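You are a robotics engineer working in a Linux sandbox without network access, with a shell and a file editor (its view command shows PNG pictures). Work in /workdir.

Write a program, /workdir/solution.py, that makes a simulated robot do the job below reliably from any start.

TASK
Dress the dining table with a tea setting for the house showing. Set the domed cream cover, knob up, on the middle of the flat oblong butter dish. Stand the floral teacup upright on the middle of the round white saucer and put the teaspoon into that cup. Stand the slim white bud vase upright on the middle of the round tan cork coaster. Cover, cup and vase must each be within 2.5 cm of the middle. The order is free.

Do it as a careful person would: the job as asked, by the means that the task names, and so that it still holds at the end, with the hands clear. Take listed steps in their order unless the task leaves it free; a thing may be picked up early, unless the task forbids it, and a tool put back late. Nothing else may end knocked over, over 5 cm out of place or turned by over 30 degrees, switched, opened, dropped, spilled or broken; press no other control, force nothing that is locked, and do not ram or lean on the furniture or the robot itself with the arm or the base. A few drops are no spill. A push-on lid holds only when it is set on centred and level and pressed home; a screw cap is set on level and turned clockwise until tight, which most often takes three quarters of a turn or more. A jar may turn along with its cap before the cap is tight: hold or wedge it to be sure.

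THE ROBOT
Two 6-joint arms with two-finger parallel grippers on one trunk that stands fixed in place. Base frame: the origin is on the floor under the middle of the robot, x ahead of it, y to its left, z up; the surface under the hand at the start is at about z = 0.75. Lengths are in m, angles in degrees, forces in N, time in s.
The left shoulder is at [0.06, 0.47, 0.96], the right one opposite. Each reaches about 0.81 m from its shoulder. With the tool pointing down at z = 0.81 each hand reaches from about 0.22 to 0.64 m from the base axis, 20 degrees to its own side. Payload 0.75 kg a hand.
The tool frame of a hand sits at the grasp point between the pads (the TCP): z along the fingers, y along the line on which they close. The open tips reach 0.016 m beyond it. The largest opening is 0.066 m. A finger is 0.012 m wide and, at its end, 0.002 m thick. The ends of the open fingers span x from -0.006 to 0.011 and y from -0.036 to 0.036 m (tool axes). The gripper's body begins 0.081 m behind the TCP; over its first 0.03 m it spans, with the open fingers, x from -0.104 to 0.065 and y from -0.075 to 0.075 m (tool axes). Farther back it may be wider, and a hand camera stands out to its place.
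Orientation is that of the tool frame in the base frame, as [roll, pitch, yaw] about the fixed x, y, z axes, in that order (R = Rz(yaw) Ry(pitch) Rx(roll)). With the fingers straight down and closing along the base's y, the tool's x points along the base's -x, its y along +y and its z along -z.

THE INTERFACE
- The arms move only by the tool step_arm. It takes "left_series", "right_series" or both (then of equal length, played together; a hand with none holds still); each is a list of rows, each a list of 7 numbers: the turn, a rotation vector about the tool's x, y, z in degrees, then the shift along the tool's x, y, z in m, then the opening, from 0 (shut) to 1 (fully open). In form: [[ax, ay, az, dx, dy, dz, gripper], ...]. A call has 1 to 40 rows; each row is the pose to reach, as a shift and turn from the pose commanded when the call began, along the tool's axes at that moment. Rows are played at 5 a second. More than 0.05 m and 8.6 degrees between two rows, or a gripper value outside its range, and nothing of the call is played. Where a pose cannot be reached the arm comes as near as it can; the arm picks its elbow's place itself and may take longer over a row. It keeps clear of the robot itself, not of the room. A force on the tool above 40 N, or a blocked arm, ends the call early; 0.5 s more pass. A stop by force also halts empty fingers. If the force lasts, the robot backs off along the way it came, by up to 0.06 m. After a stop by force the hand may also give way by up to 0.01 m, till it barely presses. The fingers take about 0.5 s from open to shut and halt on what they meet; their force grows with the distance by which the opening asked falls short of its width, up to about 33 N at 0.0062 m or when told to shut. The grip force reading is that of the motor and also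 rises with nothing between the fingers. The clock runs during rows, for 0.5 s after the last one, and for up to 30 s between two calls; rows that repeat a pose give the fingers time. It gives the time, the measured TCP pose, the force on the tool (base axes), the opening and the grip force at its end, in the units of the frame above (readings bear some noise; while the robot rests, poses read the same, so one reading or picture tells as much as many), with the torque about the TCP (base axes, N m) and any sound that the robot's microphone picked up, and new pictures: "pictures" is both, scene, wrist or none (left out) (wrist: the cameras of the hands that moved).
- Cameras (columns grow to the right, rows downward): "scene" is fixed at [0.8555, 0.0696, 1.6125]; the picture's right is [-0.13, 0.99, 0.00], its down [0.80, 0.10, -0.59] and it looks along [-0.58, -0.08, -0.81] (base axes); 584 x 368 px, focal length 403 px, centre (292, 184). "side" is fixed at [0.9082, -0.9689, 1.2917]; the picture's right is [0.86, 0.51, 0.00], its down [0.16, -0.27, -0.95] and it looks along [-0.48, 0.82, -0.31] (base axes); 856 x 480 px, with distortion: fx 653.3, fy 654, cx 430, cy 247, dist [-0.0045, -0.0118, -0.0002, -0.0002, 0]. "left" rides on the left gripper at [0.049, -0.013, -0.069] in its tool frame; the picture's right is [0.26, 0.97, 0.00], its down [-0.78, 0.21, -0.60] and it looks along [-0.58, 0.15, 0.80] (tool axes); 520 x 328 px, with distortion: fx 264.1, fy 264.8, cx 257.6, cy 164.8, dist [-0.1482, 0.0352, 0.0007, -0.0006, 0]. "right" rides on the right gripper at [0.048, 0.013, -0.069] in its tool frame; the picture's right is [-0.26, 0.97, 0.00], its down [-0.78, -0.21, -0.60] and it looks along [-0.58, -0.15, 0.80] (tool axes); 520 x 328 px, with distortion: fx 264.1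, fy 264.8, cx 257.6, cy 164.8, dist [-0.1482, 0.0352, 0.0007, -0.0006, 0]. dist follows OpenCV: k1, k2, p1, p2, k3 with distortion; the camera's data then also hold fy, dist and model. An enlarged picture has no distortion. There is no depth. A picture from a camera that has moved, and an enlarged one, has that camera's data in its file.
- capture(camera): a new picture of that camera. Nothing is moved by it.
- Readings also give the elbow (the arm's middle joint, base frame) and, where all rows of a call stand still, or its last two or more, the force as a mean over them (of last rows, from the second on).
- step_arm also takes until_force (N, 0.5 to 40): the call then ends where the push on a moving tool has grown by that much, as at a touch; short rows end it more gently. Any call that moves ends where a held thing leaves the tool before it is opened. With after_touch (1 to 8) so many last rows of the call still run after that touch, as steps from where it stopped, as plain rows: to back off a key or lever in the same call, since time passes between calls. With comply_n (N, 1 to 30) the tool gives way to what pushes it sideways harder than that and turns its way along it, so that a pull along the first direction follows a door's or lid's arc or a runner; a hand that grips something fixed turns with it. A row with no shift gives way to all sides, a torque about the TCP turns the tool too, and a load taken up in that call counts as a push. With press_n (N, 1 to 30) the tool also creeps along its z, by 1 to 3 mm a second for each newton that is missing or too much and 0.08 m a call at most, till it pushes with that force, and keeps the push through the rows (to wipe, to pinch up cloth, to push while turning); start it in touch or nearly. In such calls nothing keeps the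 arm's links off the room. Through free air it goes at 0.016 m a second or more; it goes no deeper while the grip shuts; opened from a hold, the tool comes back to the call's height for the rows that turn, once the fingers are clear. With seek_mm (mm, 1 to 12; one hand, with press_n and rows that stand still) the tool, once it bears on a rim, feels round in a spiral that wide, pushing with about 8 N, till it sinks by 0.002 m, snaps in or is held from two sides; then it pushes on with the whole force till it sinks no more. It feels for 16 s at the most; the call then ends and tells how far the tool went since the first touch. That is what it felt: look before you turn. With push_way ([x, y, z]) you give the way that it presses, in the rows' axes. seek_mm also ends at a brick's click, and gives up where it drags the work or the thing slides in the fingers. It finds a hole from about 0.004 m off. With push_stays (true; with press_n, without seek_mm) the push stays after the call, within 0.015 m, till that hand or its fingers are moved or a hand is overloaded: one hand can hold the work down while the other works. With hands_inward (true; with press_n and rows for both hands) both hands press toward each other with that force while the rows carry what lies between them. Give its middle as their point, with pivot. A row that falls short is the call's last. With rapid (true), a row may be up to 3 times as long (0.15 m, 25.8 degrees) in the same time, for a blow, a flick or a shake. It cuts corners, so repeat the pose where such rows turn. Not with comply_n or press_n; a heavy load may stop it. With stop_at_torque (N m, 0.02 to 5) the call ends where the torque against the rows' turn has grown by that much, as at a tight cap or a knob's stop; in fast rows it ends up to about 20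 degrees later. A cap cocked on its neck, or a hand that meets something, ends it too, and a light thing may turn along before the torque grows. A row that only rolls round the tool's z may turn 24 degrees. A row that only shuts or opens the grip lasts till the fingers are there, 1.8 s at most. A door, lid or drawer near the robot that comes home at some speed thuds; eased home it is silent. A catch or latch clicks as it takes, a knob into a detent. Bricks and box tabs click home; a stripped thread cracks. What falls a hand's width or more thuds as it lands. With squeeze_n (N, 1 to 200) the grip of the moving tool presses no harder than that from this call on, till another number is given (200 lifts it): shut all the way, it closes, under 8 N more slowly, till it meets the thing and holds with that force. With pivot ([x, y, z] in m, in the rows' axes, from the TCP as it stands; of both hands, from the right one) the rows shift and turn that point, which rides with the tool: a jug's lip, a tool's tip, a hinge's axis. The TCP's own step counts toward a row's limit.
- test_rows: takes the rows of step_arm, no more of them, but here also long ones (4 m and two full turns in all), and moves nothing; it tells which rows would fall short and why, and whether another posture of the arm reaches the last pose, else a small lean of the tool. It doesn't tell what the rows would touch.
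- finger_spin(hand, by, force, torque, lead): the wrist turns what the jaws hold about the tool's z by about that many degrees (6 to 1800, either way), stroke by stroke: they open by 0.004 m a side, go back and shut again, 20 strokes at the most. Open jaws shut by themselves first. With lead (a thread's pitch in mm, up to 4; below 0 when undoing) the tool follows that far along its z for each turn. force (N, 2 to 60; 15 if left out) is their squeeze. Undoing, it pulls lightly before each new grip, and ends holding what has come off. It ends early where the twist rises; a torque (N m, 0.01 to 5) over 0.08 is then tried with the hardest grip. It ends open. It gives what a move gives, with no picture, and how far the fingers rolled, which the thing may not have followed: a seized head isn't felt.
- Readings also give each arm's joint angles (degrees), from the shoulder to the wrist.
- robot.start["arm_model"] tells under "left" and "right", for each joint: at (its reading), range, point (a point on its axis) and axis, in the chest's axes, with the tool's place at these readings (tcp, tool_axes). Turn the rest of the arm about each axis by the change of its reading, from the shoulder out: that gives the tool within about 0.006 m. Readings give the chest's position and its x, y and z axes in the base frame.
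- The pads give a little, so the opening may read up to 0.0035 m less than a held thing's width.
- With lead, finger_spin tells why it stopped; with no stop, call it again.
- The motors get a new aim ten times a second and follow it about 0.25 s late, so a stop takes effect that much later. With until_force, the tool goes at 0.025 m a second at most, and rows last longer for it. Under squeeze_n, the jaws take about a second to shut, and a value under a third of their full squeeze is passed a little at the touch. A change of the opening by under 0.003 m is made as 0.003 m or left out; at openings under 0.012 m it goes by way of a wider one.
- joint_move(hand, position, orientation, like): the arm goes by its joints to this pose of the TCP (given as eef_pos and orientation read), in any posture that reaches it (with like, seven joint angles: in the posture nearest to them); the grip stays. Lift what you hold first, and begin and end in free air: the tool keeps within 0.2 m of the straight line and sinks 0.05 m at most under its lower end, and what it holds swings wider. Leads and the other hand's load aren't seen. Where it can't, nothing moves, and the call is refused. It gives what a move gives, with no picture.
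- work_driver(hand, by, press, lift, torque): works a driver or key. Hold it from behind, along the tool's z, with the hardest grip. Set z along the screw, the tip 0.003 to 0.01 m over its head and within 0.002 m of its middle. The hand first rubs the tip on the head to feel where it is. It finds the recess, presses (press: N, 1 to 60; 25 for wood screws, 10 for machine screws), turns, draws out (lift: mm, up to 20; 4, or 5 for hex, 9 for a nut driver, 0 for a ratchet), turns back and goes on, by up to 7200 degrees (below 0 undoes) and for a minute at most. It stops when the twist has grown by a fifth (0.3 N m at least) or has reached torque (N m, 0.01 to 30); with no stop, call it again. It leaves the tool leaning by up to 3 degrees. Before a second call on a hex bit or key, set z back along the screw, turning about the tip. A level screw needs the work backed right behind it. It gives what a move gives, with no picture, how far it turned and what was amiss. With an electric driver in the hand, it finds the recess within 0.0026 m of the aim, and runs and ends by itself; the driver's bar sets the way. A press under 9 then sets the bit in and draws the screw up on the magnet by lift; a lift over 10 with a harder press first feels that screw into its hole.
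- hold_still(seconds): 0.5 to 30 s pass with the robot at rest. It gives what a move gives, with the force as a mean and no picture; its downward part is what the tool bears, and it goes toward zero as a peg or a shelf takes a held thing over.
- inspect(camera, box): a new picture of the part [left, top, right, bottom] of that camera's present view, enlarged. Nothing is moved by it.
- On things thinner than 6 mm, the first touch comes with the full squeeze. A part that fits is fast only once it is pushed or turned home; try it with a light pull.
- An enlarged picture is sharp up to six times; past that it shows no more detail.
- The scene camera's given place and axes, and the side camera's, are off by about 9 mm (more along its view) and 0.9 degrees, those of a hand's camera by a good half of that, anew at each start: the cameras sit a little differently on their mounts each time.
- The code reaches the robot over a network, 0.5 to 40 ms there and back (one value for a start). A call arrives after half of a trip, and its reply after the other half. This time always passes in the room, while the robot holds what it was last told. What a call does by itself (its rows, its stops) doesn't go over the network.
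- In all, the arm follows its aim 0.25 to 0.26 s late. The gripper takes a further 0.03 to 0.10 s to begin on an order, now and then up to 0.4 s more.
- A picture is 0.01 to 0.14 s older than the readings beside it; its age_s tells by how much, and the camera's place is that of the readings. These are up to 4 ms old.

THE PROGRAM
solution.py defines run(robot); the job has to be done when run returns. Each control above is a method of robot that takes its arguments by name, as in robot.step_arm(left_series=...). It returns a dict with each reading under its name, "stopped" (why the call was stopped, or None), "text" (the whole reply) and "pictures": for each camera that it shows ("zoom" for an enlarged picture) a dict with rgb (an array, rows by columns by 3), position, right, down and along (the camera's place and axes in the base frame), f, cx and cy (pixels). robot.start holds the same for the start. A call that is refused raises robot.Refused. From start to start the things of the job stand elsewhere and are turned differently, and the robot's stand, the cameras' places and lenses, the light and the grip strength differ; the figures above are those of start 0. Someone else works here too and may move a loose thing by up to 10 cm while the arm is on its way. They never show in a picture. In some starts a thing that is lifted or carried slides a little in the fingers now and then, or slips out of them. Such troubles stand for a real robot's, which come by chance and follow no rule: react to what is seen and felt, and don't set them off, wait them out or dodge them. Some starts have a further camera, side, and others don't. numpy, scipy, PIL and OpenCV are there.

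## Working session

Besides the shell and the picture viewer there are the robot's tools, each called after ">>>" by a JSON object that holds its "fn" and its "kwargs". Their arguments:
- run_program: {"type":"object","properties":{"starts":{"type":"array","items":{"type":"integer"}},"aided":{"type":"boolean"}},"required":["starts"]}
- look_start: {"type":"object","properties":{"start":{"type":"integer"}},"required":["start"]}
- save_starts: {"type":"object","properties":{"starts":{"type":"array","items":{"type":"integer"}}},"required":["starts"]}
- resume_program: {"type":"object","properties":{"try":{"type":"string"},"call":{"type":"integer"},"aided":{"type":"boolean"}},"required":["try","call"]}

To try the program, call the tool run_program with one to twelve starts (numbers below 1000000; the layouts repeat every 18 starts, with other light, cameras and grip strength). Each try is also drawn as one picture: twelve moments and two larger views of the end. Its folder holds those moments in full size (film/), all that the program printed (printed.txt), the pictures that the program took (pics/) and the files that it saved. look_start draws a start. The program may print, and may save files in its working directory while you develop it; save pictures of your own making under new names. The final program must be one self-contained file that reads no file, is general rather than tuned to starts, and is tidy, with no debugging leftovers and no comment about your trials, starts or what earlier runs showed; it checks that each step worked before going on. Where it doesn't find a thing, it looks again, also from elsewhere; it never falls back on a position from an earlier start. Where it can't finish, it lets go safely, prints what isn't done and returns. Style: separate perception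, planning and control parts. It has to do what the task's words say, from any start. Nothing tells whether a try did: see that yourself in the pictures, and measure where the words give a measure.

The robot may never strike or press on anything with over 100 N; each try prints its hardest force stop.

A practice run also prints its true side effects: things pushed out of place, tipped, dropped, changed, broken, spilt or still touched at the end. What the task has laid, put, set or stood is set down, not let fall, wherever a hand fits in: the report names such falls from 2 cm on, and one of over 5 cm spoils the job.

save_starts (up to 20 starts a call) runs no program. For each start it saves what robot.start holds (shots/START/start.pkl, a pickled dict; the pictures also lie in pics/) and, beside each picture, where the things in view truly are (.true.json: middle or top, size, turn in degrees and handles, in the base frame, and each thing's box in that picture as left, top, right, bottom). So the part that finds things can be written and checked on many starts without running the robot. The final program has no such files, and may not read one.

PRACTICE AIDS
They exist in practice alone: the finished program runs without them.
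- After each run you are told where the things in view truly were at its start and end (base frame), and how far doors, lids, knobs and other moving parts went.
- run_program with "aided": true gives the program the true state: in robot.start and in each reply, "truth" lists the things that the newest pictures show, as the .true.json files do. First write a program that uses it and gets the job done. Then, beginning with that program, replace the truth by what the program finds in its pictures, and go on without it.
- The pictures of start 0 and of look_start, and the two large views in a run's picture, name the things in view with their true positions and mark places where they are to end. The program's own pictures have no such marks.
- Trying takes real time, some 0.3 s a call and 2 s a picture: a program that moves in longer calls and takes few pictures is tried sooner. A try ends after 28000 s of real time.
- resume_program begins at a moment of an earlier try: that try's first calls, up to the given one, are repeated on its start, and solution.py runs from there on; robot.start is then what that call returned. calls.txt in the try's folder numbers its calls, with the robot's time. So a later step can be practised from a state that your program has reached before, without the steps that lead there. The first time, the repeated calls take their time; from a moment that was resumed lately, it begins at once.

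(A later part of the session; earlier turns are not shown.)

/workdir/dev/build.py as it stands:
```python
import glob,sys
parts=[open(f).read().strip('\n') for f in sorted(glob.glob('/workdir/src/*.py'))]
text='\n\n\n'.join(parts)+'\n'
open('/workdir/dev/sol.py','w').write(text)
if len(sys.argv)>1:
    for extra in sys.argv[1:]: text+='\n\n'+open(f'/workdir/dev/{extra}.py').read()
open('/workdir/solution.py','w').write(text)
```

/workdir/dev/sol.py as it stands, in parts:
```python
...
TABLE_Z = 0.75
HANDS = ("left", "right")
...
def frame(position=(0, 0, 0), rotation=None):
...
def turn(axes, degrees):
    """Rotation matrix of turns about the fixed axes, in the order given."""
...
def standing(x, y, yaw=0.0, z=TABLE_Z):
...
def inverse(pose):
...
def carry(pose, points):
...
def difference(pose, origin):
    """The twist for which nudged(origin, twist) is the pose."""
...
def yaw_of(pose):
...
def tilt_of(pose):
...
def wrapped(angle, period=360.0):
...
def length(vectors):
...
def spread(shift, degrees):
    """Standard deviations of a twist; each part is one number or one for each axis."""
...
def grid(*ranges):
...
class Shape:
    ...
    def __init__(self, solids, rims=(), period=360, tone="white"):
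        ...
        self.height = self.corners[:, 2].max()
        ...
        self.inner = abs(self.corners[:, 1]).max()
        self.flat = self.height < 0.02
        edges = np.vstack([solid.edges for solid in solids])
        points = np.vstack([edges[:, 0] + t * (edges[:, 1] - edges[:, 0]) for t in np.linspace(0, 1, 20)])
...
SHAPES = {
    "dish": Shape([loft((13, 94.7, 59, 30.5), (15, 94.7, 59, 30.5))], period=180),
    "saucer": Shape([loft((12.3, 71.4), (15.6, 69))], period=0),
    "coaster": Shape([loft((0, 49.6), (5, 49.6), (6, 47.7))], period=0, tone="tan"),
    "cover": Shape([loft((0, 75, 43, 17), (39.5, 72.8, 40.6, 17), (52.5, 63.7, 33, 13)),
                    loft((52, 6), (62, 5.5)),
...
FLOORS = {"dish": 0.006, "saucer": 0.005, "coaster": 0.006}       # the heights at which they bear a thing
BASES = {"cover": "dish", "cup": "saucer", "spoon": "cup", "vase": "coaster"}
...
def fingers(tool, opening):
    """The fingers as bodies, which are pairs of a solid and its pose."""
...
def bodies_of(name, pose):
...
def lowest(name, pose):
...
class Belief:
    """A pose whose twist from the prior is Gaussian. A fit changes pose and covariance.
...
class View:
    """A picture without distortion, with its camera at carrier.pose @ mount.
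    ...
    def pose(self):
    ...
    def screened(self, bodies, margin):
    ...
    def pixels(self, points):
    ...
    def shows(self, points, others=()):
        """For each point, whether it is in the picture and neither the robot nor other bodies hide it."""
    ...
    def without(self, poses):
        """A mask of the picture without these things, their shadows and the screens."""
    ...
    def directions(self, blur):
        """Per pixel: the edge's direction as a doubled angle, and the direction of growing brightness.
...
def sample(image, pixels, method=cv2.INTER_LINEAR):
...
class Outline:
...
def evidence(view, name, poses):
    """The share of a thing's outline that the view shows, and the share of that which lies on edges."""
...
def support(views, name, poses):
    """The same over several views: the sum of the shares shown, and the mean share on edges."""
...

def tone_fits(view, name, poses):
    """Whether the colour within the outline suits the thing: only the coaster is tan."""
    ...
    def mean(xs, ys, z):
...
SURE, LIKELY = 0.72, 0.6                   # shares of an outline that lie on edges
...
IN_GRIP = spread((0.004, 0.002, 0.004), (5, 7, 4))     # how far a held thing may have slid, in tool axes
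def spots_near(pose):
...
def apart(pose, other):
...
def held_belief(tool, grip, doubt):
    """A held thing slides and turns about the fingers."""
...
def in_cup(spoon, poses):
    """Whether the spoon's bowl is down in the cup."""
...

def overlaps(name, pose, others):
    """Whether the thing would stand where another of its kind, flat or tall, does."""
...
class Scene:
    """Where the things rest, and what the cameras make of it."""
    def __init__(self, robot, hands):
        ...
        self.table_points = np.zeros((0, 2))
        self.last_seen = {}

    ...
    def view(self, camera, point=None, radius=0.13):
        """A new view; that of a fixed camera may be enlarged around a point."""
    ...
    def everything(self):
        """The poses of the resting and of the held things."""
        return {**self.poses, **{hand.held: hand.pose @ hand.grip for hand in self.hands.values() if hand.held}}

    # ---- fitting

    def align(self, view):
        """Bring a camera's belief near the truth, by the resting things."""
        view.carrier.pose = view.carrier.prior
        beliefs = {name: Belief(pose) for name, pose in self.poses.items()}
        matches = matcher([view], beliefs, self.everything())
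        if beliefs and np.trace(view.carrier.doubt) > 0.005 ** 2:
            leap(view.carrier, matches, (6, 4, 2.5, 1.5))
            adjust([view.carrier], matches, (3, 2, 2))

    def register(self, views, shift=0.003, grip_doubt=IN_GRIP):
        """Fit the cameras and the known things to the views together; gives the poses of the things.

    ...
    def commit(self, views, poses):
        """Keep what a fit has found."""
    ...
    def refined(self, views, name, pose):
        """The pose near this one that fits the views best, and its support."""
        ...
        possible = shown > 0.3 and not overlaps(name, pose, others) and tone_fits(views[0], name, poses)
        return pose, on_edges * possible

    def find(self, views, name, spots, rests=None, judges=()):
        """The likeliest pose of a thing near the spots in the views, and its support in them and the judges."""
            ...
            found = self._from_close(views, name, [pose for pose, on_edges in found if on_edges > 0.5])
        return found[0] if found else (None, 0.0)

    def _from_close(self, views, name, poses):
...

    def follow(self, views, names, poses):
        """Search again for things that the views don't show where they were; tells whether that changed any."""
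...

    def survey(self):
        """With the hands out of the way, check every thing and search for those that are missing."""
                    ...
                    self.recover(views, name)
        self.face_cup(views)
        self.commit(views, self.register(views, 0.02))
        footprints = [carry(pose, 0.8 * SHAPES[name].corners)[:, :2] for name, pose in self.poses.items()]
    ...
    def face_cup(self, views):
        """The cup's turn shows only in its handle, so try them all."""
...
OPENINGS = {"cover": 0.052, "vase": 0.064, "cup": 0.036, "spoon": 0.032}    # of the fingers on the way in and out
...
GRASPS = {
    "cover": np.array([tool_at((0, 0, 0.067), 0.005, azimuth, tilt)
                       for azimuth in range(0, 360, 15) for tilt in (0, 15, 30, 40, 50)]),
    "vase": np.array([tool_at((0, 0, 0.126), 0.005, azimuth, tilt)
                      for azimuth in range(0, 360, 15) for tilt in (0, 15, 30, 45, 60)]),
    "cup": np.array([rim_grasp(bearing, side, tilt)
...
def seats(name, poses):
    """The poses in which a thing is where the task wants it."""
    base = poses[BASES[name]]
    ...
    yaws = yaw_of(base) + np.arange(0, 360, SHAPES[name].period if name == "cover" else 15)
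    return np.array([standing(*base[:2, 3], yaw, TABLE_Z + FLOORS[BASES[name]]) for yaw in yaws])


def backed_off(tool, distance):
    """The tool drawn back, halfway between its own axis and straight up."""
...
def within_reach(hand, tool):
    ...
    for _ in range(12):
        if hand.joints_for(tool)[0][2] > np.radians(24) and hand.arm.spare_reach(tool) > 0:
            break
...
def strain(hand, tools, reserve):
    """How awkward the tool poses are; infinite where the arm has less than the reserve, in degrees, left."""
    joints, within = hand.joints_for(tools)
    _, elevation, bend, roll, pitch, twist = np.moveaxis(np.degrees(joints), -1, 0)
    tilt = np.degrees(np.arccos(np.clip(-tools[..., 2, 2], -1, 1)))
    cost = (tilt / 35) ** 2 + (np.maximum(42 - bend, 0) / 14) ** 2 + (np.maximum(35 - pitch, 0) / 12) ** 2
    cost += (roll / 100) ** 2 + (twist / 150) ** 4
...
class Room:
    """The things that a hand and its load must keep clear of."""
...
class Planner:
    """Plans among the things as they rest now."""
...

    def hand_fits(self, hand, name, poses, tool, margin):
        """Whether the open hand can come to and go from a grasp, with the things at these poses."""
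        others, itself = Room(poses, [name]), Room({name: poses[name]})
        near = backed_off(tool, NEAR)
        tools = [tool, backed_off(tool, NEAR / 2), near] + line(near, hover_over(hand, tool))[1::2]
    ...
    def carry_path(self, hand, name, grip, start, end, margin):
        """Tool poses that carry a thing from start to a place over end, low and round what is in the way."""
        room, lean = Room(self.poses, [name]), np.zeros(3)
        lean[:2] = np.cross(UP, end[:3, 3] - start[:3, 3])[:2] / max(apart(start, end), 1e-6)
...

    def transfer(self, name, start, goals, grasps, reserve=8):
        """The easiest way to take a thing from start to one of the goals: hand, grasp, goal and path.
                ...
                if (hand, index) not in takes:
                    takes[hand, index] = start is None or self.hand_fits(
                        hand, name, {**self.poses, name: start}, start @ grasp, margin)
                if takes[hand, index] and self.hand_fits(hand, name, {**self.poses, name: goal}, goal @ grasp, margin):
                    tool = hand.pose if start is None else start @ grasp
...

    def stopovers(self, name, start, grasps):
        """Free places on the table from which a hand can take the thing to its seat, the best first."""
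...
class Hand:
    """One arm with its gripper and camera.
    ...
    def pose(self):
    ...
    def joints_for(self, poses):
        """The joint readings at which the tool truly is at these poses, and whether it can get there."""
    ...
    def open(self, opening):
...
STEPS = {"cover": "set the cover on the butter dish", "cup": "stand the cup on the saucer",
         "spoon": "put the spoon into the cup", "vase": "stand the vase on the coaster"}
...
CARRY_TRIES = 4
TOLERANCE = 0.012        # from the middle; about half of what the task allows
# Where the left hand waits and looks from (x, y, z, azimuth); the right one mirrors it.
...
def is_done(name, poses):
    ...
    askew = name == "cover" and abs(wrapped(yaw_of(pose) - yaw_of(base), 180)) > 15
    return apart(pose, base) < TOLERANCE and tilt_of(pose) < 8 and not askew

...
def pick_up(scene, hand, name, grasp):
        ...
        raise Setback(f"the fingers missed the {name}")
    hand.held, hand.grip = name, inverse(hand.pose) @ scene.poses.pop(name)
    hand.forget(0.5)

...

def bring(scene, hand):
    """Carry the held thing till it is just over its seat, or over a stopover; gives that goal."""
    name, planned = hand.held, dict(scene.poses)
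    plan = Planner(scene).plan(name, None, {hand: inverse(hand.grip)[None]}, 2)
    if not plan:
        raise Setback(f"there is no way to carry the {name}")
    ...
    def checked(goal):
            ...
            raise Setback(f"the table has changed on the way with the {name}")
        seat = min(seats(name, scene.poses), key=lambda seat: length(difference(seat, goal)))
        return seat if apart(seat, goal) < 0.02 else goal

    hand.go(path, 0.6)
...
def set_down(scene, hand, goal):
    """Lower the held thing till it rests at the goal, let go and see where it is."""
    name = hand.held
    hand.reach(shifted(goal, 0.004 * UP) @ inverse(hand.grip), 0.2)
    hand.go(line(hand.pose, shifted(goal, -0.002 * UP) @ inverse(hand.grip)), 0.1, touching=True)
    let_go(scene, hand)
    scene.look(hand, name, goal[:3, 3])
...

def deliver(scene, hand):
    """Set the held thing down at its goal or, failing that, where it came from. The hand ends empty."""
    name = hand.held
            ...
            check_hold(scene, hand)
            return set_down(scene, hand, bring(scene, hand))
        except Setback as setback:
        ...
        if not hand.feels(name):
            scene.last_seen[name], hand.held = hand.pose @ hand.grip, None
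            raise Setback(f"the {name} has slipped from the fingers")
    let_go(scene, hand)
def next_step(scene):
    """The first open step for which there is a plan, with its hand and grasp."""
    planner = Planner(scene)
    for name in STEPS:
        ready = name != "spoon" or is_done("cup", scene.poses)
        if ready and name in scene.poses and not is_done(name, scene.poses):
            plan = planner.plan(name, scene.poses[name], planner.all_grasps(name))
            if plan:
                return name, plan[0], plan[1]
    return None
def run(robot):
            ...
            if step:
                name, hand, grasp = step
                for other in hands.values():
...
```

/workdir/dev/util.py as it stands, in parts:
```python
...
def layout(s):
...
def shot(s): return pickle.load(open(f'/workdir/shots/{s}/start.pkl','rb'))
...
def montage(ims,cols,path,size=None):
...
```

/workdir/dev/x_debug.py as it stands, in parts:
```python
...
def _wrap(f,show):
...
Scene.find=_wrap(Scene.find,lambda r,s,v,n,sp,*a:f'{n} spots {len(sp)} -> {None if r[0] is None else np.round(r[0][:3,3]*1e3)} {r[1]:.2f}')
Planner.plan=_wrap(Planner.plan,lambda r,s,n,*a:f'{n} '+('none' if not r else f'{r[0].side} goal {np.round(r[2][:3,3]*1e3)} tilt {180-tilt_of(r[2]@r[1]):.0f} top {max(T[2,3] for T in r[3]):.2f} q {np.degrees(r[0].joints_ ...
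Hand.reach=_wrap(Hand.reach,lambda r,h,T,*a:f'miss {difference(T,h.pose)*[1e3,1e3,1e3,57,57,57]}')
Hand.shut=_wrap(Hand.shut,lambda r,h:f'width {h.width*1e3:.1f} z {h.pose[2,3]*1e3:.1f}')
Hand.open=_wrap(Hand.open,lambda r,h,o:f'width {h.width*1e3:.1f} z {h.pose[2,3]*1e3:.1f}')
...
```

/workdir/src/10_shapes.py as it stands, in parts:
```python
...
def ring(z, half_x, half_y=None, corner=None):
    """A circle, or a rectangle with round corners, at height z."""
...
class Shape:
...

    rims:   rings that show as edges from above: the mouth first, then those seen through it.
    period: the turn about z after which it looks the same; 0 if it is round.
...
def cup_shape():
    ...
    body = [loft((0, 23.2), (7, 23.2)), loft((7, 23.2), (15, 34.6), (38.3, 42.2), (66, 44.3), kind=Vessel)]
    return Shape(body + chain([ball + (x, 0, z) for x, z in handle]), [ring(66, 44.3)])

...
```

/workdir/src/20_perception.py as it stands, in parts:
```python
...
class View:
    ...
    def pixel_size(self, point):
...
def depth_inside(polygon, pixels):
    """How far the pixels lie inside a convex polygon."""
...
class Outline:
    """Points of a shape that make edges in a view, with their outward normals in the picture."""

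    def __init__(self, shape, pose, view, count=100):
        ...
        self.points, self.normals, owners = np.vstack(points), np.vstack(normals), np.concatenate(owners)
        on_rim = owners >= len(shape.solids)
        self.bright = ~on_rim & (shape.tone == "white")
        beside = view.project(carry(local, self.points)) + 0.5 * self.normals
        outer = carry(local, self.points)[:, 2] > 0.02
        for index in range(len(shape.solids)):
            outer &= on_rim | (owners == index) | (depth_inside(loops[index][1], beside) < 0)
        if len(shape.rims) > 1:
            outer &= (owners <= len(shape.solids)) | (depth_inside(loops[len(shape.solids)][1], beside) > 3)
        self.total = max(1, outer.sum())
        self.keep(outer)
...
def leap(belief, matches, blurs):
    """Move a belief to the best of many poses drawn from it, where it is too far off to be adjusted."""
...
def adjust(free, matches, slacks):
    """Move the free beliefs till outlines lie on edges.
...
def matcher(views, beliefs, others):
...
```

View /tmp/m.png

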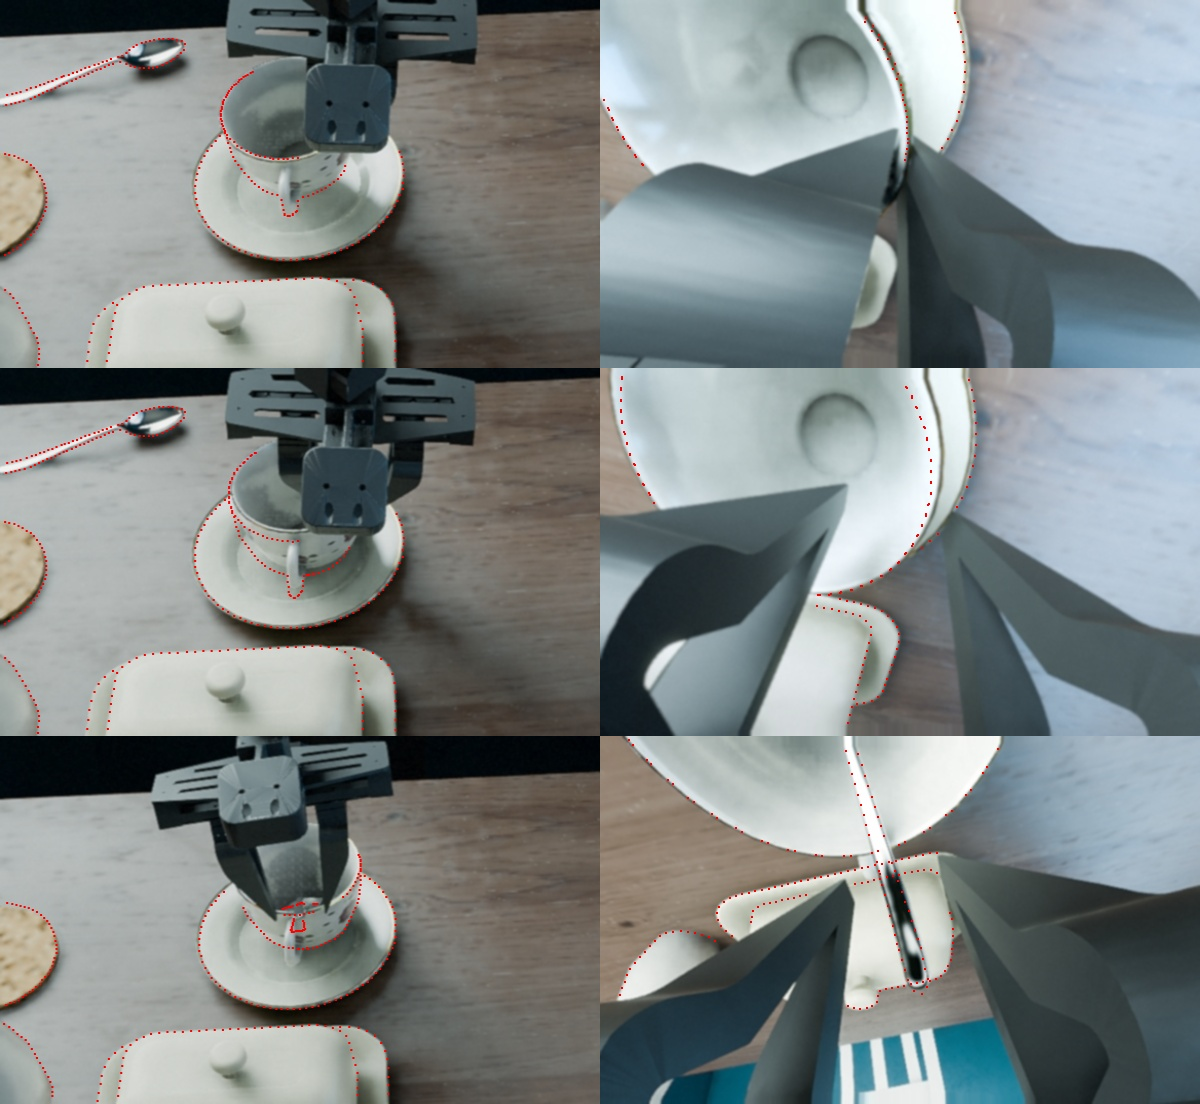

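```bash
cd /workdir && grep -B6 "changed on the way with" runs/009_start7/log.txt | cut -c1-180 | head -8; cat >> dev/util.py <<'EOF'
def load_look(path):
    d=pickle.load(open(path,'rb')); views=[]
    for v in d['views']:
        w=View.__new__(View); w.image=cv2.imdecode(v['image'],1).astype(np.float32); w.valid=cv2.imdecode(v['valid'],0)
        w.focal,w.centre,w.camera=v['focal'],v['centre'],v['camera']; w._directions,w._contrasts,w.screens={}, {}, []
        w.carrier=Belief(v['tool'],spread(0.002,0.5)); w.mount=inverse(v['tool'])@v['pose']; w.width=v['width']
        if v['width'] is not None: w.screened(fingers(v['tool'],v['width']),0.001)
        views.append(w)
    return d['poses'],views,d['truth']
EOF
cat > dev/t_ring.py <<'EOF'
from util import *
import glob
np.set_printoptions(suppress=True,precision=1,linewidth=200)
data=[];ims=[]
for f in sorted(glob.glob('/workdir/runs/009_start*/look*.pkl')):
    poses,views,tr=load_look(f)
    if len(views)!=2 or 'cup' not in poses: continue
    v=views[1]; T=poses['cup']
    if v.width<0.03 or T[2,3]>0.752 or length(v.pose[:3,3]-T[:3,3])>0.26: continue
    if evidence(v,'cup',poses)[1]<0.85 or not v.shows(carry(T,[[0,0,0.007]]),bodies_of('cup',T)[1:2])[0]: continue
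    data.append((f,v,T))
print(len(data))
a=np.radians(np.arange(0,360,6)); R=np.arange(10,26,0.5); Z=np.arange(0,16,1.); tot=np.zeros((len(R),len(Z)))
for f,v,T in data:
    S=np.zeros_like(tot)
    for i,r in enumerate(R):
        for j,z in enumerate(Z):
            px=v.pixels(carry(T,np.c_[r*np.cos(a),r*np.sin(a),0*a+z]/1000)); t=np.roll(px,-1,0)-np.roll(px,1,0); t/=length(t)[:,None]; x,y=t[:,1],-t[:,0]
            d=sample(v.directions(1.0),px[None])[0]; S[i,j]=(d[:,0]*(x*x-y*y)+d[:,1]*2*x*y).mean()
    tot+=S; i,j=np.unravel_index(S.argmax(),S.shape); print(f[-22:],round(length(v.pose[:3,3]-T[:3,3])*1e3),R[i],Z[j],round(S.max(),2))
    c=v.pixels(carry(T,[[0,0,0.006]]))[0]; ims.append(cv2.resize(cv2.getRectSubPix(v.image,(150,150),tuple(map(float,c))),(300,300)).clip(0,255).astype(np.uint8))
i,j=np.unravel_index(tot.argmax(),tot.shape); print(R[i],Z[j],tot.max()/len(data))
montage(ims[:8],4,'/tmp/m.png')
EOF
python3 dev/build.py x_debug; OMP_NUM_THREADS=1 python3 dev/t_ring.py
```

```text
[254 416s]     err [ 3.7  1.4 -0. ] coa[-3.3 -0.9 -0. ] spo[ 5.7  3.5 -1. ]t40
[255 420s] reach miss [-0.9  0.3 -0.6 -0.2  0.   0.1] cpu 0.0
[257 420s] find cover spots 4 -> [594. -73. 757.] 0.73 cpu 0.5
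[257 420s] LOOK 48 dis:-/99 sau:95/- coa:-/- vas:-/- cov:-/76 cup:89/94 spo:50/98
[257 420s]     right corr [-1.1  0.   0.2  0.  -0.7 -0.1] w 6.8 grip [-0.5 -1.9 -1.3] [ 0.1 -0.7  2.7] tilt 48.9
[257 420s]     err [ 4.1  1.4 -0. ] coa[-3.8 -0.9 -0. ] cov[15.7 -9.1 -1.6] spo[ 5.8  3.3 -3.5]t41
[257 420s] SETBACK in bring the table has changed on the way with the spoon
11
009_start10/look11.pkl 198 19.5 4.0 0.72
009_start10/look12.pkl 145 19.0 2.0 0.69
009_start11/look11.pkl 193 19.0 2.0 0.77
009_start12/look11.pkl 209 19.5 4.0 0.7
009_start12/look14.pkl 208 16.0 3.0 0.71
009_start12/look15.pkl 153 19.5 4.0 0.68
/009_start7/look36.pkl 205 19.5 5.0 0.79
/009_start7/look37.pkl 152 19.5 6.0 0.67
/009_start8/look19.pkl 209 15.5 2.0 0.68
/009_start9/look11.pkl 192 19.5 4.0 0.7
/009_start9/look12.pkl 140 19.5 4.0 0.67
19.5 4.0 0.6752205166267286
```

View /tmp/m.png

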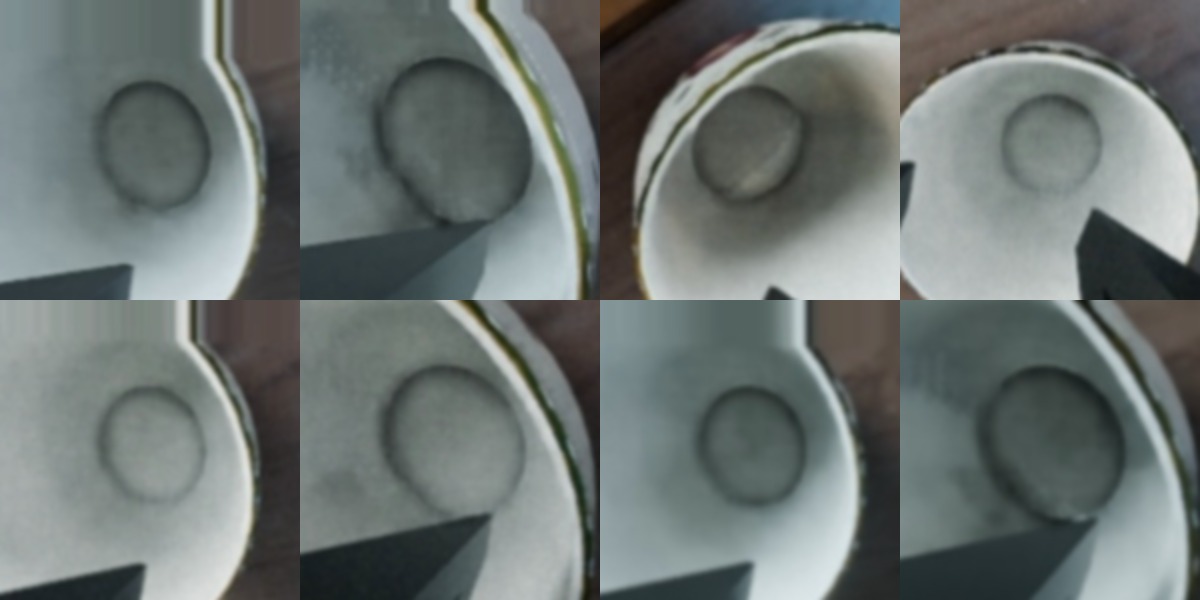

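```bash
cd /workdir && cat > dev/ed.py <<'EOF'
def sub(f,a,b,count=1):
    f='/workdir/'+f; s=open(f).read(); assert a in s,(f,a); open(f,'w').write(s.replace(a,b,count))
EOF
python3 - <<'EOF'
import sys; sys.path.insert(0,'dev')
from ed import sub
sub('src/10_shapes.py','[ring(66, 44.3)])','[ring(66, 44.3), ring(4, 19.5)])')
sub('src/10_shapes.py','the mouth first, then those seen through it.','the mouth, and a dark floor that is seen through it.')
sub('src/20_perception.py','''        on_rim = owners >= len(shape.solids)
        self.bright = ~on_rim & (shape.tone == "white")
''','''        mouth = len(shape.solids)
        self.normals[owners > mouth] *= -1
        self.bright = (owners != mouth) & (shape.tone == "white")
''')
sub('src/20_perception.py','''        for index in range(len(shape.solids)):
            outer &= on_rim | (owners == index) | (depth_inside(loops[index][1], beside) < 0)
        if len(shape.rims) > 1:
            outer &= (owners <= len(shape.solids)) | (depth_inside(loops[len(shape.solids)][1], beside) > 3)
''','''        for index in range(mouth):
            outer &= (owners >= mouth) | (owners == index) | (depth_inside(loops[index][1], beside) < 0)
        if len(loops) > mouth + 1:
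            wall = 0.004 / view.pixel_size(pose[:3, 3])
            outer &= (owners <= mouth) | (depth_inside(loops[mouth][1], beside) > wall)
''')
sub('src/20_perception.py','''with their outward normals in the picture."""''','''with their normals in the picture.

    The normals point away from the bright side, where that is known.
    """''')
EOF
python3 dev/build.py x_debug
cat > dev/t_held.py <<'EOF'
from util import *
import glob,re
np.set_printoptions(suppress=True,precision=1,linewidth=200)
# refit the held cup at the first look after each grip, from the pose that it had in the hand before the grip
for d in sorted(glob.glob('/workdir/runs/009_start*')):
    prev=None
    for f in sorted(glob.glob(d+'/look*.pkl')):
        poses,views,tr=load_look(f)
        if len(views)==2 and 'cup' in poses:
            v=views[1]
            if v.width<0.004:
                if prev is not None: grip0=prev; prev=None
                b=held_belief(v.carrier.pose,grip0,IN_GRIP); others={k:p for k,p in poses.items() if k!='cup'}
                leap(b,matcher([v],{'cup':b},others),(6,4,2.5,1.5)); adjust([b],matcher([v],{'cup':b},others),(3,3,2,2,1.5,1.5))
                c=np.array(tr['saucer']['centre'])[:2]-poses['saucer'][:2,3]
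                e=lambda T:(carry(T,(.0143,0,.033))-tr['cup']['centre']+np.r_[c,0])*1e3
                print(f[-20:],'true tilt',tr['cup'].get('tilt'),'old %.1f'%tilt_of(poses['cup']),e(poses['cup']),'new %.1f'%tilt_of(b.pose),e(b.pose),'ev %.2f %.2f'%evidence(v,'cup',{**poses,'cup':b.pose}), 'dg',difference(inverse(v.carrier.pose)@b.pose,grip0)[3:]*57)
            elif v.width>0.03: prev=inverse(v.carrier.pose)@poses['cup']
EOF
OMP_NUM_THREADS=1 python3 dev/t_held.py
```

```text
9_start10/look13.pkl true tilt 4 old 6.7 [ 2.2 -4.1  0.8] new 3.4 [-1.8 -0.2  2.5] ev 0.30 0.92 dg [ 3.4 -0.7  1.1]
9_start10/look14.pkl true tilt 6 old 2.9 [-0.3 -2.4 -1.2] new 8.1 [-2.1  0.4  1.3] ev 0.31 0.85 dg [ 3.6  1.  -0.5]
9_start10/look15.pkl true tilt 4 old 5.5 [ 4.5 -2.9  0.9] new 4.1 [-1.1  0.8  3. ] ev 0.30 0.86 dg [ 3.6 -1.   1.8]
9_start10/look21.pkl true tilt 3 old 8.0 [ 4.3 -2.9  1.3] new 1.8 [-0.7  1.   2.7] ev 0.30 0.88 dg [ 3.4 -0.4  1.4]
9_start10/look22.pkl true tilt 8 old 2.1 [ 4.1 -3.9 -0.1] new 7.5 [-0.2 -0.   3.9] ev 0.30 0.87 dg [ 3.4 -0.6  1.9]
9_start10/look23.pkl true tilt 8 old 2.4 [ 2.8 -4.7 -1.5] new 7.6 [-0.1 -0.4  4.3] ev 0.30 0.91 dg [ 3.6 -0.6  1.9]
9_start11/look13.pkl true tilt 4 old 3.8 [0.4 0.8 0.4] new 3.8 [0.4 0.7 0.4] ev 0.73 0.94 dg [-2.8  0.1 -1.2]
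9_start11/look14.pkl true tilt 0 old 1.3 [ 0.4 -0.4 -0.2] new 0.8 [ 0.1 -1.   0.3] ev 0.73 0.93 dg [-3.1  0.3 -1.6]
9_start11/look15.pkl true tilt 1 old 0.4 [-0.1 -0.5  0.1] new 0.4 [-0.2 -1.2  0.4] ev 0.73 0.94 dg [-3.1  0.2 -0.8]
9_start12/look16.pkl true tilt 4 old 4.2 [-0.8  1.  -0.8] new 3.9 [-0.8  1.4 -0.5] ev 0.47 0.96 dg [ 3.2 -0.3  0. ]
9_start12/look17.pkl true tilt 5 old 4.7 [ 1.2  3.3 -0.1] new 4.9 [1.5 2.  0.5] ev 0.49 0.91 dg [2.4 4.5 0.8]
9_start12/look18.pkl true tilt 1 old 0.3 [ 1.2  3.5 -0.6] new 1.2 [1.3 1.9 0.2] ev 0.48 0.94 dg [2.1 4.5 0.9]
09_start7/look38.pkl true tilt 3 old 2.3 [ 1.4 -1.1  1.3] new 2.8 [ 0.8 -1.3  0.7] ev 0.44 0.91 dg [ 3.  -0.6 -0.3]
09_start7/look39.pkl true tilt 4 old 3.2 [ 0.8 -0.8  0. ] new 3.8 [ 0.6 -1.6 -0.6] ev 0.45 0.92 dg [ 3.4 -0.2 -0.1]
09_start7/look40.pkl true tilt 0 old 1.6 [-0.2 -0.1 -0.3] new 0.5 [0.  0.3 0.5] ev 0.45 0.93 dg [ 3.7 -0.1  0.1]
09_start8/look21.pkl true tilt 3 old 3.2 [ 0.6 -0.8  0.1] new 3.3 [ 0.8 -0.7 -0.1] ev 0.66 0.95 dg [-3.   0.4 -1.1]
09_start8/look22.pkl true tilt 1 old 1.2 [ 1.4 -0.7  0. ] new 1.6 [ 2.1 -0.6 -0.6] ev 0.67 0.89 dg [-3.1  0.6 -0.7]
09_start8/look23.pkl true tilt 0 old 0.2 [ 0.6 -0.7  0.1] new 0.7 [ 1.4 -0.4 -0.6] ev 0.66 0.94 dg [-3.3  0.7 -1.2]
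09_start9/look13.pkl true tilt 2 old 1.3 [ 0.9 -3.1  0.9] new 1.4 [ 0.8 -3.   0.8] ev 0.33 0.92 dg [ 1.3 -0.3 -0. ]
09_start9/look14.pkl true tilt 2 old 4.8 [ 2.9 -2.4  0.6] new 1.3 [-1.5 -0.5  3.9] ev 0.33 0.83 dg [ 1.  -1.5  0.7]
09_start9/look15.pkl true tilt 5 old 0.7 [ 3.8 -2.3  0.3] new 4.7 [-1.3 -0.4  4.5] ev 0.32 0.85 dg [ 0.9 -1.5  0.7]
09_start9/look42.pkl true tilt 1 old 7.2 [ 6.3 -1.2  1.3] new 0.5 [-0.2  0.5  3.2] ev 0.29 0.81 dg [ 2.1 -2.  -0.7]
09_start9/look43.pkl true tilt 7 old 2.6 [4.7 0.3 0.5] new 7.2 [ 0.6 -0.5  2.2] ev 0.29 0.79 dg [ 2.3 -1.9 -0. ]
09_start9/look44.pkl true tilt 5 old 0.6 [ 5.4 -0.7  0.6] new 4.9 [ 1.  -1.2  2.6] ev 0.29 0.77 dg [ 2.4 -1.9 -0.1]
```

```bash
cd /workdir && python3 - <<'EOF'
import sys,re; sys.path.insert(0,'dev')
from ed import sub
# ---- perception
sub('src/20_perception.py','''def tone_fits(''','''def crowding(view, name, poses):
    """The share of a thing's picture that other things take up too."""
    free = view.without({other: pose for other, pose in poses.items() if other != name})
    return 1 - sample(free, view.pixels(carry(poses[name], SHAPES[name].skin))[None], cv2.INTER_NEAREST).mean()


def tone_fits(''')
sub('src/25_scene.py','''        return pose, on_edges * possible
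''','''        if name == "spoon":   # thin as it is, it also fits along the edges of other things
            on_edges *= 1.15 if in_cup(pose, others) else 1 - 0.2 * crowding(views[0], name, poses)
        return pose, on_edges * possible
''')
sub('src/25_scene.py','''        return found[0] if found else (None, 0.0)
''','''        pose, on_edges = found[0] if found else (None, 0.0)
        if name == "cup" and on_edges > LIKELY:
            pose = self._turned_to_handle(views, pose)
        return pose, on_edges

    def _turned_to_handle(self, views, cup):
        """The cup's turn shows only in its handle, so try them all; in doubt it has not turned."""
        views, former = views + [self.view("scene", cup[:3, 3], 0.09)], self.last_seen.get("cup", cup)

        def score(pose):
            as_before = abs(wrapped(yaw_of(pose) - yaw_of(former))) < 15
            return support(views, "cup", {**self.everything(), "cup": pose})[1] + 0.015 * as_before
        cup = self.refined(views, "cup", cup)[0]
        return max((cup @ frame(rotation=turn("z", yaw)) for yaw in range(0, 360, 10)), key=score)
''')
s=open('src/25_scene.py').read()
s=re.sub(r'    def face_cup\(self, views\):.*?\n\n','',s,flags=re.S,count=1).replace('        self.face_cup(views)\n','')
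a=s.index('    def follow(self'); b=s.index('    def survey(self')
s=s[:a]+'''    def follow(self, views, watched, poses):
        """Search again for things that the views don't show where they were; tells whether that changed any.

        A watched thing is searched for at any doubt, another only if it has clearly gone.
        """
        changed = False
        for name in [name for name in SHAPES if name in self.poses and (name in watched or name != "spoon")]:
            shown, on_edges = support(views, name, poses)
            if shown > 0.35 and on_edges < (SURE if name in watched else 0.5):
                pose, better = self.find(views, name, spots_near(self.poses[name]))
                if better > max(LIKELY, on_edges + 0.1):
                    self.poses[name], changed = pose, True
                elif on_edges < 0.4:
                    del self.poses[name]
                    changed = True
        return changed

    def update(self, views, watched):
        """Fit everything to the views, and follow things that were moved."""
        for view in views:
            self.align(view)
        poses = self.register(views)
        if self.follow(views, watched, poses):
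            for view in views:
                self.align(view)
            poses = self.register(views)
        return poses

    def look(self, hand, subject, point=None):
        """Look with a hand's camera and the scene camera; tells whether the subject is where it is believed."""
        views = [self.view("scene", point), self.view(hand.side)]
        poses = self.update(views, [BASES[subject] if hand.held else subject])
        if hand.held and evidence(views[1], subject, poses)[1] < SURE:
            fits = [self.register(views, grip_doubt=doubt * IN_GRIP) for doubt in (1, 3)]
            poses = max(fits, key=lambda fit: support(views, subject, fit)[1])
            for view in views:
                self.align(view)
        self.commit(views, poses)
        if subject not in poses:
            return False
        shown, on_edges = support(views, subject, poses)
        return shown > 0.1 and on_edges > 0.5

'''+s[b:]
s=s.replace('''            fits = [self.register(views, grip_doubt=doubt * IN_GRIP) for doubt in (1, 3)]
            poses = max(fits, key=lambda fit: support(views, subject, fit)[1])
            for view in views:
                self.align(view)
''','''            before = support(views, subject, poses)[1]
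            poses = self.register(views, grip_doubt=3 * IN_GRIP)
            if support(views, subject, poses)[1] < before + 0.03:
                poses = self.register(views)
''')
s=s.replace('''def overlaps(''','''def riders(name, poses):
    """What goes along when this thing is moved, with its pose in the thing's frame."""
    if name == "cup" and "spoon" in poses and in_cup(poses["spoon"], poses):
        return {"spoon": inverse(poses["cup"]) @ poses["spoon"]}
    return {}


def placed(name, pose, carried):
    return {name: pose, **{rider: pose @ offset for rider, offset in carried.items()}}


def overlaps(''')
s=s.replace('''        return {**self.poses, **{hand.held: hand.pose @ hand.grip for hand in self.hands.values() if hand.held}}
''','''        return {**self.poses, **{hand.held: hand.pose @ hand.grip for hand in self.hands.values() if hand.held}}

    def picked_up(self, hand, name):
        self.carried = riders(name, self.poses)
        hand.held, hand.grip = name, inverse(hand.pose) @ self.poses[name]
        self.poses = {other: pose for other, pose in self.poses.items() if other not in (name, *self.carried)}

    def released(self, hand):
        self.poses.update(placed(hand.held, hand.pose @ hand.grip, self.carried))
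        hand.held = None

    def lost(self, hand):
        self.last_seen.update(placed(hand.held, hand.pose @ hand.grip, self.carried))
        hand.held = None
''')
s=s.replace("self.last_seen = {}","self.last_seen, self.carried = {}, {}")
open('src/25_scene.py','w').write(s)
# ---- planning
f='src/35_planning.py'
sub(f,'''    return np.array([standing(*base[:2, 3], yaw, TABLE_Z + FLOORS[BASES[name]]) for yaw in yaws])''',
'''    return np.array([standing(*base[:2, 3], yaw, TABLE_Z + FLOORS[BASES[name]]) @ frame(-0.25 * SHAPES[name].middle)
                     for yaw in yaws])''')
sub(f,'''    """The poses in which a thing is where the task wants it."""''','''    """The poses in which a thing is where the task wants it; a handle counts a little toward its middle."""''')
sub('src/10_shapes.py','''        self.flat = self.height < 0.02
''','''        self.middle = (self.corners.min(0) + self.corners.max(0)) / 2 * (1, 1, 0)
        self.flat = self.height < 0.02
''')
sub(f,'np.radians(24) and','np.radians(32) and')
sub(f,'''    """How awkward the tool poses are; infinite where the arm has less than the reserve, in degrees, left."""''',
'''    """How awkward the tool poses are; infinite where the arm has less than the reserve, in degrees, left.

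    A nearly straight elbow counts most: there the joints' friction reads as a force that stops the arm.
    """''')
sub(f,'(np.maximum(42 - bend, 0) / 14) ** 2','(np.maximum(50 - bend, 0) / 13) ** 2')
sub(f,'''    def hand_fits(self, hand, name, poses, tool, margin):
        """Whether the open hand can come to and go from a grasp, with the things at these poses."""
        others, itself = Room(poses, [name]), Room({name: poses[name]})
''','''    def room_around(self, name):
        return Room(self.poses, [name, *riders(name, self.poses)])

    def hand_fits(self, hand, name, pose, grasp, margin):
        """Whether the open hand can come to and go from a grasp of the thing at this pose."""
        others = Room({**self.poses, **placed(name, pose, riders(name, self.poses))}, [name])
        itself, tool = Room({name: pose}), pose @ grasp
''')
sub(f,'room, lean = Room(self.poses, [name]), np.zeros(3)','room, lean = self.room_around(name), np.zeros(3)')
sub(f,'''start is None or self.hand_fits(
                        hand, name, {**self.poses, name: start}, start @ grasp, margin)''','start is None or self.hand_fits(hand, name, start, grasp, margin)')
sub(f,'self.hand_fits(hand, name, {**self.poses, name: goal}, goal @ grasp, margin)','self.hand_fits(hand, name, goal, grasp, margin)')
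sub(f,'def transfer(self, name, start, goals, grasps, reserve=8):','def transfer(self, name, start, goals, grasps, reserve):')
s=open(f).read(); a=s.index('    def stopovers(self')
s=s[:a]+'''    def stopovers(self, name, start, grasps, reserve):
        """Free places on the table from which a hand can take the thing to its seat, the best first."""
        table, shape, goals = ConvexHull(self.table_points).equations, SHAPES[name], seats(name, self.poses)
        spots = grid(np.arange(0.2, 0.8, 0.025), np.arange(-0.5, 0.5, 0.025))
        spots = spots[(spots @ table[:, :2].T + table[:, 2]).max(1) < -0.6 * shape.radius]
        places = np.array([standing(x, y, yaw) for x, y in spots for yaw in np.arange(0, shape.period or 1, 30)])
        places = places.reshape(-1, 4, 4)

        def costs(hand, choice, at_other_end):
            useful = np.isfinite(at_other_end)
            both = strain(hand, places[:, None] @ choice[useful], reserve) + at_other_end[useful]
            return both.min(1, initial=np.inf)

        there = [costs(hand, choice, np.zeros(1) if start is None else strain(hand, start @ choice, reserve))
                 for hand, choice in grasps.items()]
        onward = [costs(hand, choice, strain(hand, goals[:, None] @ choice, reserve).min(0))
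                  for hand, choice in self.all_grasps(name).items()]
        total = np.min(there, 0) + np.min(onward, 0)
        order = [index for index in np.argsort(total) if np.isfinite(total[index])]
        for margin in (0.025, 0.012):
            free = (places[index] for index in order if self.has_room(name, places[index], margin))
            for place in itertools.islice(free, 10):
                if self.transfer(name, place, goals, self.all_grasps(name), reserve):
                    yield place

    def has_room(self, name, place, margin):
        """Whether the thing, with all that is under and over it, is clear of the others."""
        footprint = ConvexHull(carry(place, SHAPES[name].corners)[:, :2]).equations
        points = self.room_around(name).points[:, :2]
        return (points @ footprint[:, :2].T + footprint[:, 2]).max(1).min(initial=1) > margin

    def all_grasps(self, name):
        return {hand: GRASPS[name] for hand in self.hands.values()}

    def plan(self, name, start, grasps, reserve):
        """A transfer to the thing's seat, or else to a stopover."""
        if BASES[name] not in self.poses:
            return None
        direct = self.transfer(name, start, seats(name, self.poses), grasps, reserve)
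        legs = (self.transfer(name, start, place[None], grasps, reserve)
                for place in self.stopovers(name, start, grasps, reserve))
        return direct or next(filter(None, legs), None)
'''
open(f,'w').write(s)
# ---- task
f='src/50_task.py'
sub(f,'TOLERANCE = 0.012        # from the middle; about half of what the task allows','TOLERANCE = 0.018        # from the middle; what the task allows, less the error of the measurement\nRESERVES = (12, 7, 3)    # degrees that the joints keep from their limits; the first that gives a plan is taken')
sub(f,'''    return apart(pose, base) < TOLERANCE and tilt_of(pose) < 8 and not askew''','''    off = max(apart(pose, base), apart(pose @ frame(SHAPES[name].middle), base))
    return off < TOLERANCE and tilt_of(pose) < 8 and not askew''')
sub(f,'''    hand.held, hand.grip = name, inverse(hand.pose) @ scene.poses.pop(name)
''','''    scene.picked_up(hand, name)
''')
sub(f,'''    name = hand.held
    scene.poses[name], hand.held = hand.pose @ hand.grip, None
    hand.open(OPENINGS[name])
''','''    opening = OPENINGS[hand.held]
    scene.released(hand)
    hand.open(opening)
''')
sub(f,'''            scene.last_seen[name], hand.held = hand.pose @ hand.grip, None
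''','''            scene.lost(hand)
''')
sub(f,'''def bring(scene, hand):
    """Carry the held thing till it is just over its seat, or over a stopover; gives that goal."""
    name, planned = hand.held, dict(scene.poses)
    plan = Planner(scene).plan(name, None, {hand: inverse(hand.grip)[None]}, 2)
''','''def bring(scene, hand, intended):
    """Carry the held thing till it is just over its seat, or over a stopover; gives that goal."""
    name, planned = hand.held, dict(scene.poses)
    plan = Planner(scene).plan_held(hand, intended)
''')
sub(f,'def deliver(scene, hand):','def deliver(scene, hand, intended):')
sub(f,'bring(scene, hand))','bring(scene, hand, intended))')
sub(f,'''    """The first open step for which there is a plan, with its hand and grasp."""
    planner = Planner(scene)
    for name in STEPS:
''','''    """The first open step for which there is a plan, with its hand, grasp and goal."""
    planner = Planner(scene)
    for reserve, name in itertools.product(RESERVES, STEPS):
''')
sub(f,'planner.all_grasps(name))','planner.all_grasps(name), reserve)')
sub(f,'return name, plan[0], plan[1]','return name, *plan[:3]')
sub(f,'name, hand, grasp = step','name, hand, grasp, goal = step')
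sub(f,'deliver(scene, hand)\n','deliver(scene, hand, goal)\n')
open('src/35_planning.py','a').write('''
    def plan_held(self, hand, intended):
        """A transfer of the held thing: to the stopover that was intended, if it was one and is still free."""
        name, grasps = hand.held, {hand: inverse(hand.grip)[None]}
        if BASES[name] in self.poses and lowest(name, intended) < TABLE_Z + 0.002 and self.has_room(name, intended, 0.005):
            return self.transfer(name, None, intended[None], grasps, 2) or self.plan(name, None, grasps, 2)
        return self.plan(name, None, grasps, 2)
''')
sub('src/35_planning.py','''        if BASES[name] in self.poses and lowest(name, intended) < TABLE_Z + 0.002 and self.has_room(name, intended, 0.005):
            return self.transfer(name, None, intended[None], grasps, 2) or self.plan(name, None, grasps, 2)
        return self.plan(name, None, grasps, 2)
''','''        stopover = intended[2, 3] < TABLE_Z + 0.002 and self.has_room(name, intended, 0.005)
        leg = self.transfer(name, None, intended[None], grasps, 2) if stopover else None
        return leg or self.plan(name, None, grasps, 2)
''')
sub('src/50_task.py','''        seat = min(seats(name, scene.poses), key=lambda seat: length(difference(seat, goal)))
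        return seat if apart(seat, goal) < 0.02 else goal
''','''        if goal[2, 3] < TABLE_Z + 0.002:
            return goal
        return min(seats(name, scene.poses), key=lambda seat: length(difference(seat, goal)))
''')
sub('src/50_task.py','if goal[2, 3] < TABLE_Z + 0.002:','if is_stopover(goal):')
sub('src/35_planning.py','stopover = intended[2, 3] < TABLE_Z + 0.002 and','stopover = is_stopover(intended) and')
sub('src/35_planning.py','def backed_off(','''def is_stopover(goal):
    """Seats lie higher than the bare table."""
    return goal[2, 3] < TABLE_Z + 0.002


def backed_off(''')
sub('dev/x_debug.py',"Planner.plan=_wrap(Planner.plan,lambda r,s,n,*a:f'{n} '+(","_show=lambda r,s,n,*a:f'{n if isinstance(n,str) else n.held} '+(")
sub('dev/x_debug.py',""".round()}'))
Hand.reach""",""".round()}')
Planner.plan=_wrap(Planner.plan,_show); Planner.plan_held=_wrap(Planner.plan_held,_show)
Hand.reach""")
EOF
cat > dev/t_plan.py <<'EOF'
from util import *
import sol
sol.true_mount=lambda p,m,o:m
np.set_printoptions(suppress=True,precision=2,linewidth=200)
def simulate(s,poses):
    r=type('R',(),{'start':shot(s)}); hands={h:Hand(r,h) for h in HANDS}; sc=Scene(r,hands); sc.poses=poses
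    sc.table_points=np.vstack([carry(pose, 0.8 * SHAPES[name].corners)[:, :2] for name, pose in layout(s).items()]+[carry(pose, 0.8 * SHAPES[name].corners)[:, :2] for name, pose in poses.items()])
    out=f'{s:2d}'
    for leg in range(9):
        if all(is_done(n,sc.poses) for n in STEPS): break
        t=time.time(); st=next_step(sc)
        if not st: out+=f' | NONE {time.time()-t:.0f}s'; break
        name,hand,g,goal=st; tl=lambda T:round(180-tilt_of(T)); a,b=sc.poses[name]@g,goal@g
        path=Planner(sc).transfer(name,sc.poses[name],goal[None],{hand:g[None]},2)[3]
        top=max(lowest(name,T@inverse(g)) for T in path)-TABLE_Z
        bend=np.degrees(hand.joints_for([a,b]+path)[0][:,2].min())
        out+=f" | {name[:3]} {hand.side[0]} t{tl(a)}/{tl(b)} b{bend:.0f} h{top*100:.0f}"+(f' {time.time()-t:.0f}s' if time.time()-t>2 else '')+(f' via{goal[:2,3]}' if is_stopover(goal) else '')
        sc.poses={**sc.poses,name:goal}
    return out
if __name__=='__main__':
    for s in range(int(sys.argv[1]),int(sys.argv[2])): print(simulate(s,layout(s)),flush=True)
EOF
python3 dev/build.py x_debug; export OMP_NUM_THREADS=1; (python3 dev/t_plan.py 0 9 > /tmp/a.txt 2>&1 & python3 dev/t_plan.py 9 18 > /tmp/b.txt 2>&1; wait); cat /tmp/a.txt /tmp/b.txt
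```

```text
 0 | cov l t40/40 b33 h4 | cup l t10/10 b54 h4 | spo l t30/15 b35 h9 | vas r t0/0 b52 h4
 1 | cov l t30/30 b34 h4 | cup l t10/10 b52 h4 | spo r t0/45 b51 h9 | vas r t30/30 b55 h4
 2 | cov l t30/30 b56 h4 via[0.5  0.03] | cov r t30/30 b40 h4 | cup l t10/10 b62 h4 | spo r t10/35 b64 h9 | vas r t0/0 b50 h4
 3 | cov l t30/30 b44 h4 | cup l t10/10 b54 h4 | spo l t20/25 b42 h9 | vas r t0/0 b67 h4
 4 | cov l t40/40 b41 h4 | cup l t10/10 b62 h4 | spo r t0/45 b38 h9 | vas r t0/0 b54 h4
 5 | cov l t0/0 b33 h10 via[0.47 0.1 ] | cov r t40/40 b34 h4 | cup l t10/10 b69 h4 | spo r t20/25 b41 h9 | vas r t0/0 b59 h4
 6 | cov l t30/30 b44 h4 via[0.4 0. ] | cov r t30/30 b48 h4 | cup l t10/10 b55 h4 via[0.4  0.03] | cup r t10/10 b49 h4 | spo r t10/35 b45 h9 | vas r t15/15 b48 h4
 7 | cov l t15/15 b49 h4 via[0.5  0.08] | cov r t40/40 b32 h4 | cup l t10/10 b50 h4 | spo r t10/35 b69 h9 | vas r t15/15 b56 h4
 8 | cov l t0/0 b50 h4 via[0.45 0.1 ] | cov r t40/40 b43 h4 | cup l t10/10 b51 h4 | spo r t10/35 b62 h9 | vas r t15/15 b56 h4
 9 | cup l t10/10 b50 h4 | spo r t10/35 b49 h9 | vas r t15/15 b41 h4 | cov l t50/50 b32 h18 via[ 0.35 -0.12] | cov r t40/40 b32 h10
10 | cov l t40/40 b42 h4 | cup l t10/10 b50 h4 | spo r t10/35 b42 h9 | vas r t30/30 b52 h4
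11 | cov l t50/50 b36 h4 | cup l t10/10 b54 h4 | spo r t0/45 b53 h9 | vas r t0/0 b65 h4
12 | cov l t30/30 b48 h4 | cup l t10/10 b83 h4 | spo l t0/45 b58 h9 | vas r t30/30 b36 h4
13 | cup l t10/10 b49 h4 | cov l t15/15 b41 h4 via[0.35 0.13] | cov r t50/50 b34 h10 | spo r t0/45 b43 h9 | vas r t0/0 b54 h4
14 | cov l t30/30 b49 h4 | cup l t10/10 b51 h4 | spo l t20/25 b47 h10 | vas r t15/15 b41 h4
15 | cov l t50/50 b33 h10 | cup l t10/10 b47 h4 | spo l t0/45 b42 h9 | vas r t15/15 b52 h4
16 | cov l t30/30 b39 h4 | cup l t10/10 b53 h4 | spo l t20/25 b49 h10 | vas r t0/0 b64 h4
17 | cov l t30/30 b55 h4 via[0.45 0.08] | cov r t40/40 b43 h4 | cup l t10/10 b48 h4 | spo r t0/45 b52 h9 | vas r t45/45 b43 h4
```

```bash
cd /workdir && python3 - <<'EOF'
import sys; sys.path.insert(0,'dev')
from ed import sub
sub('src/50_task.py','for reserve, name in itertools.product(RESERVES, STEPS):','for name, reserve in itertools.product(STEPS, RESERVES):')
EOF
python3 dev/build.py x_debug; export OMP_NUM_THREADS=1; python3 dev/t_plan.py 9 10; python3 dev/t_plan.py 13 14
```

```text
 9 | cov l t50/50 b32 h4 | cup l t10/10 b50 h4 | spo r t10/35 b49 h9 | vas r t15/15 b41 h4
13 | cov l t50/50 b27 h4 | cup l t10/10 b49 h4 | spo r t0/45 b43 h9 | vas r t0/0 b54 h4
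```

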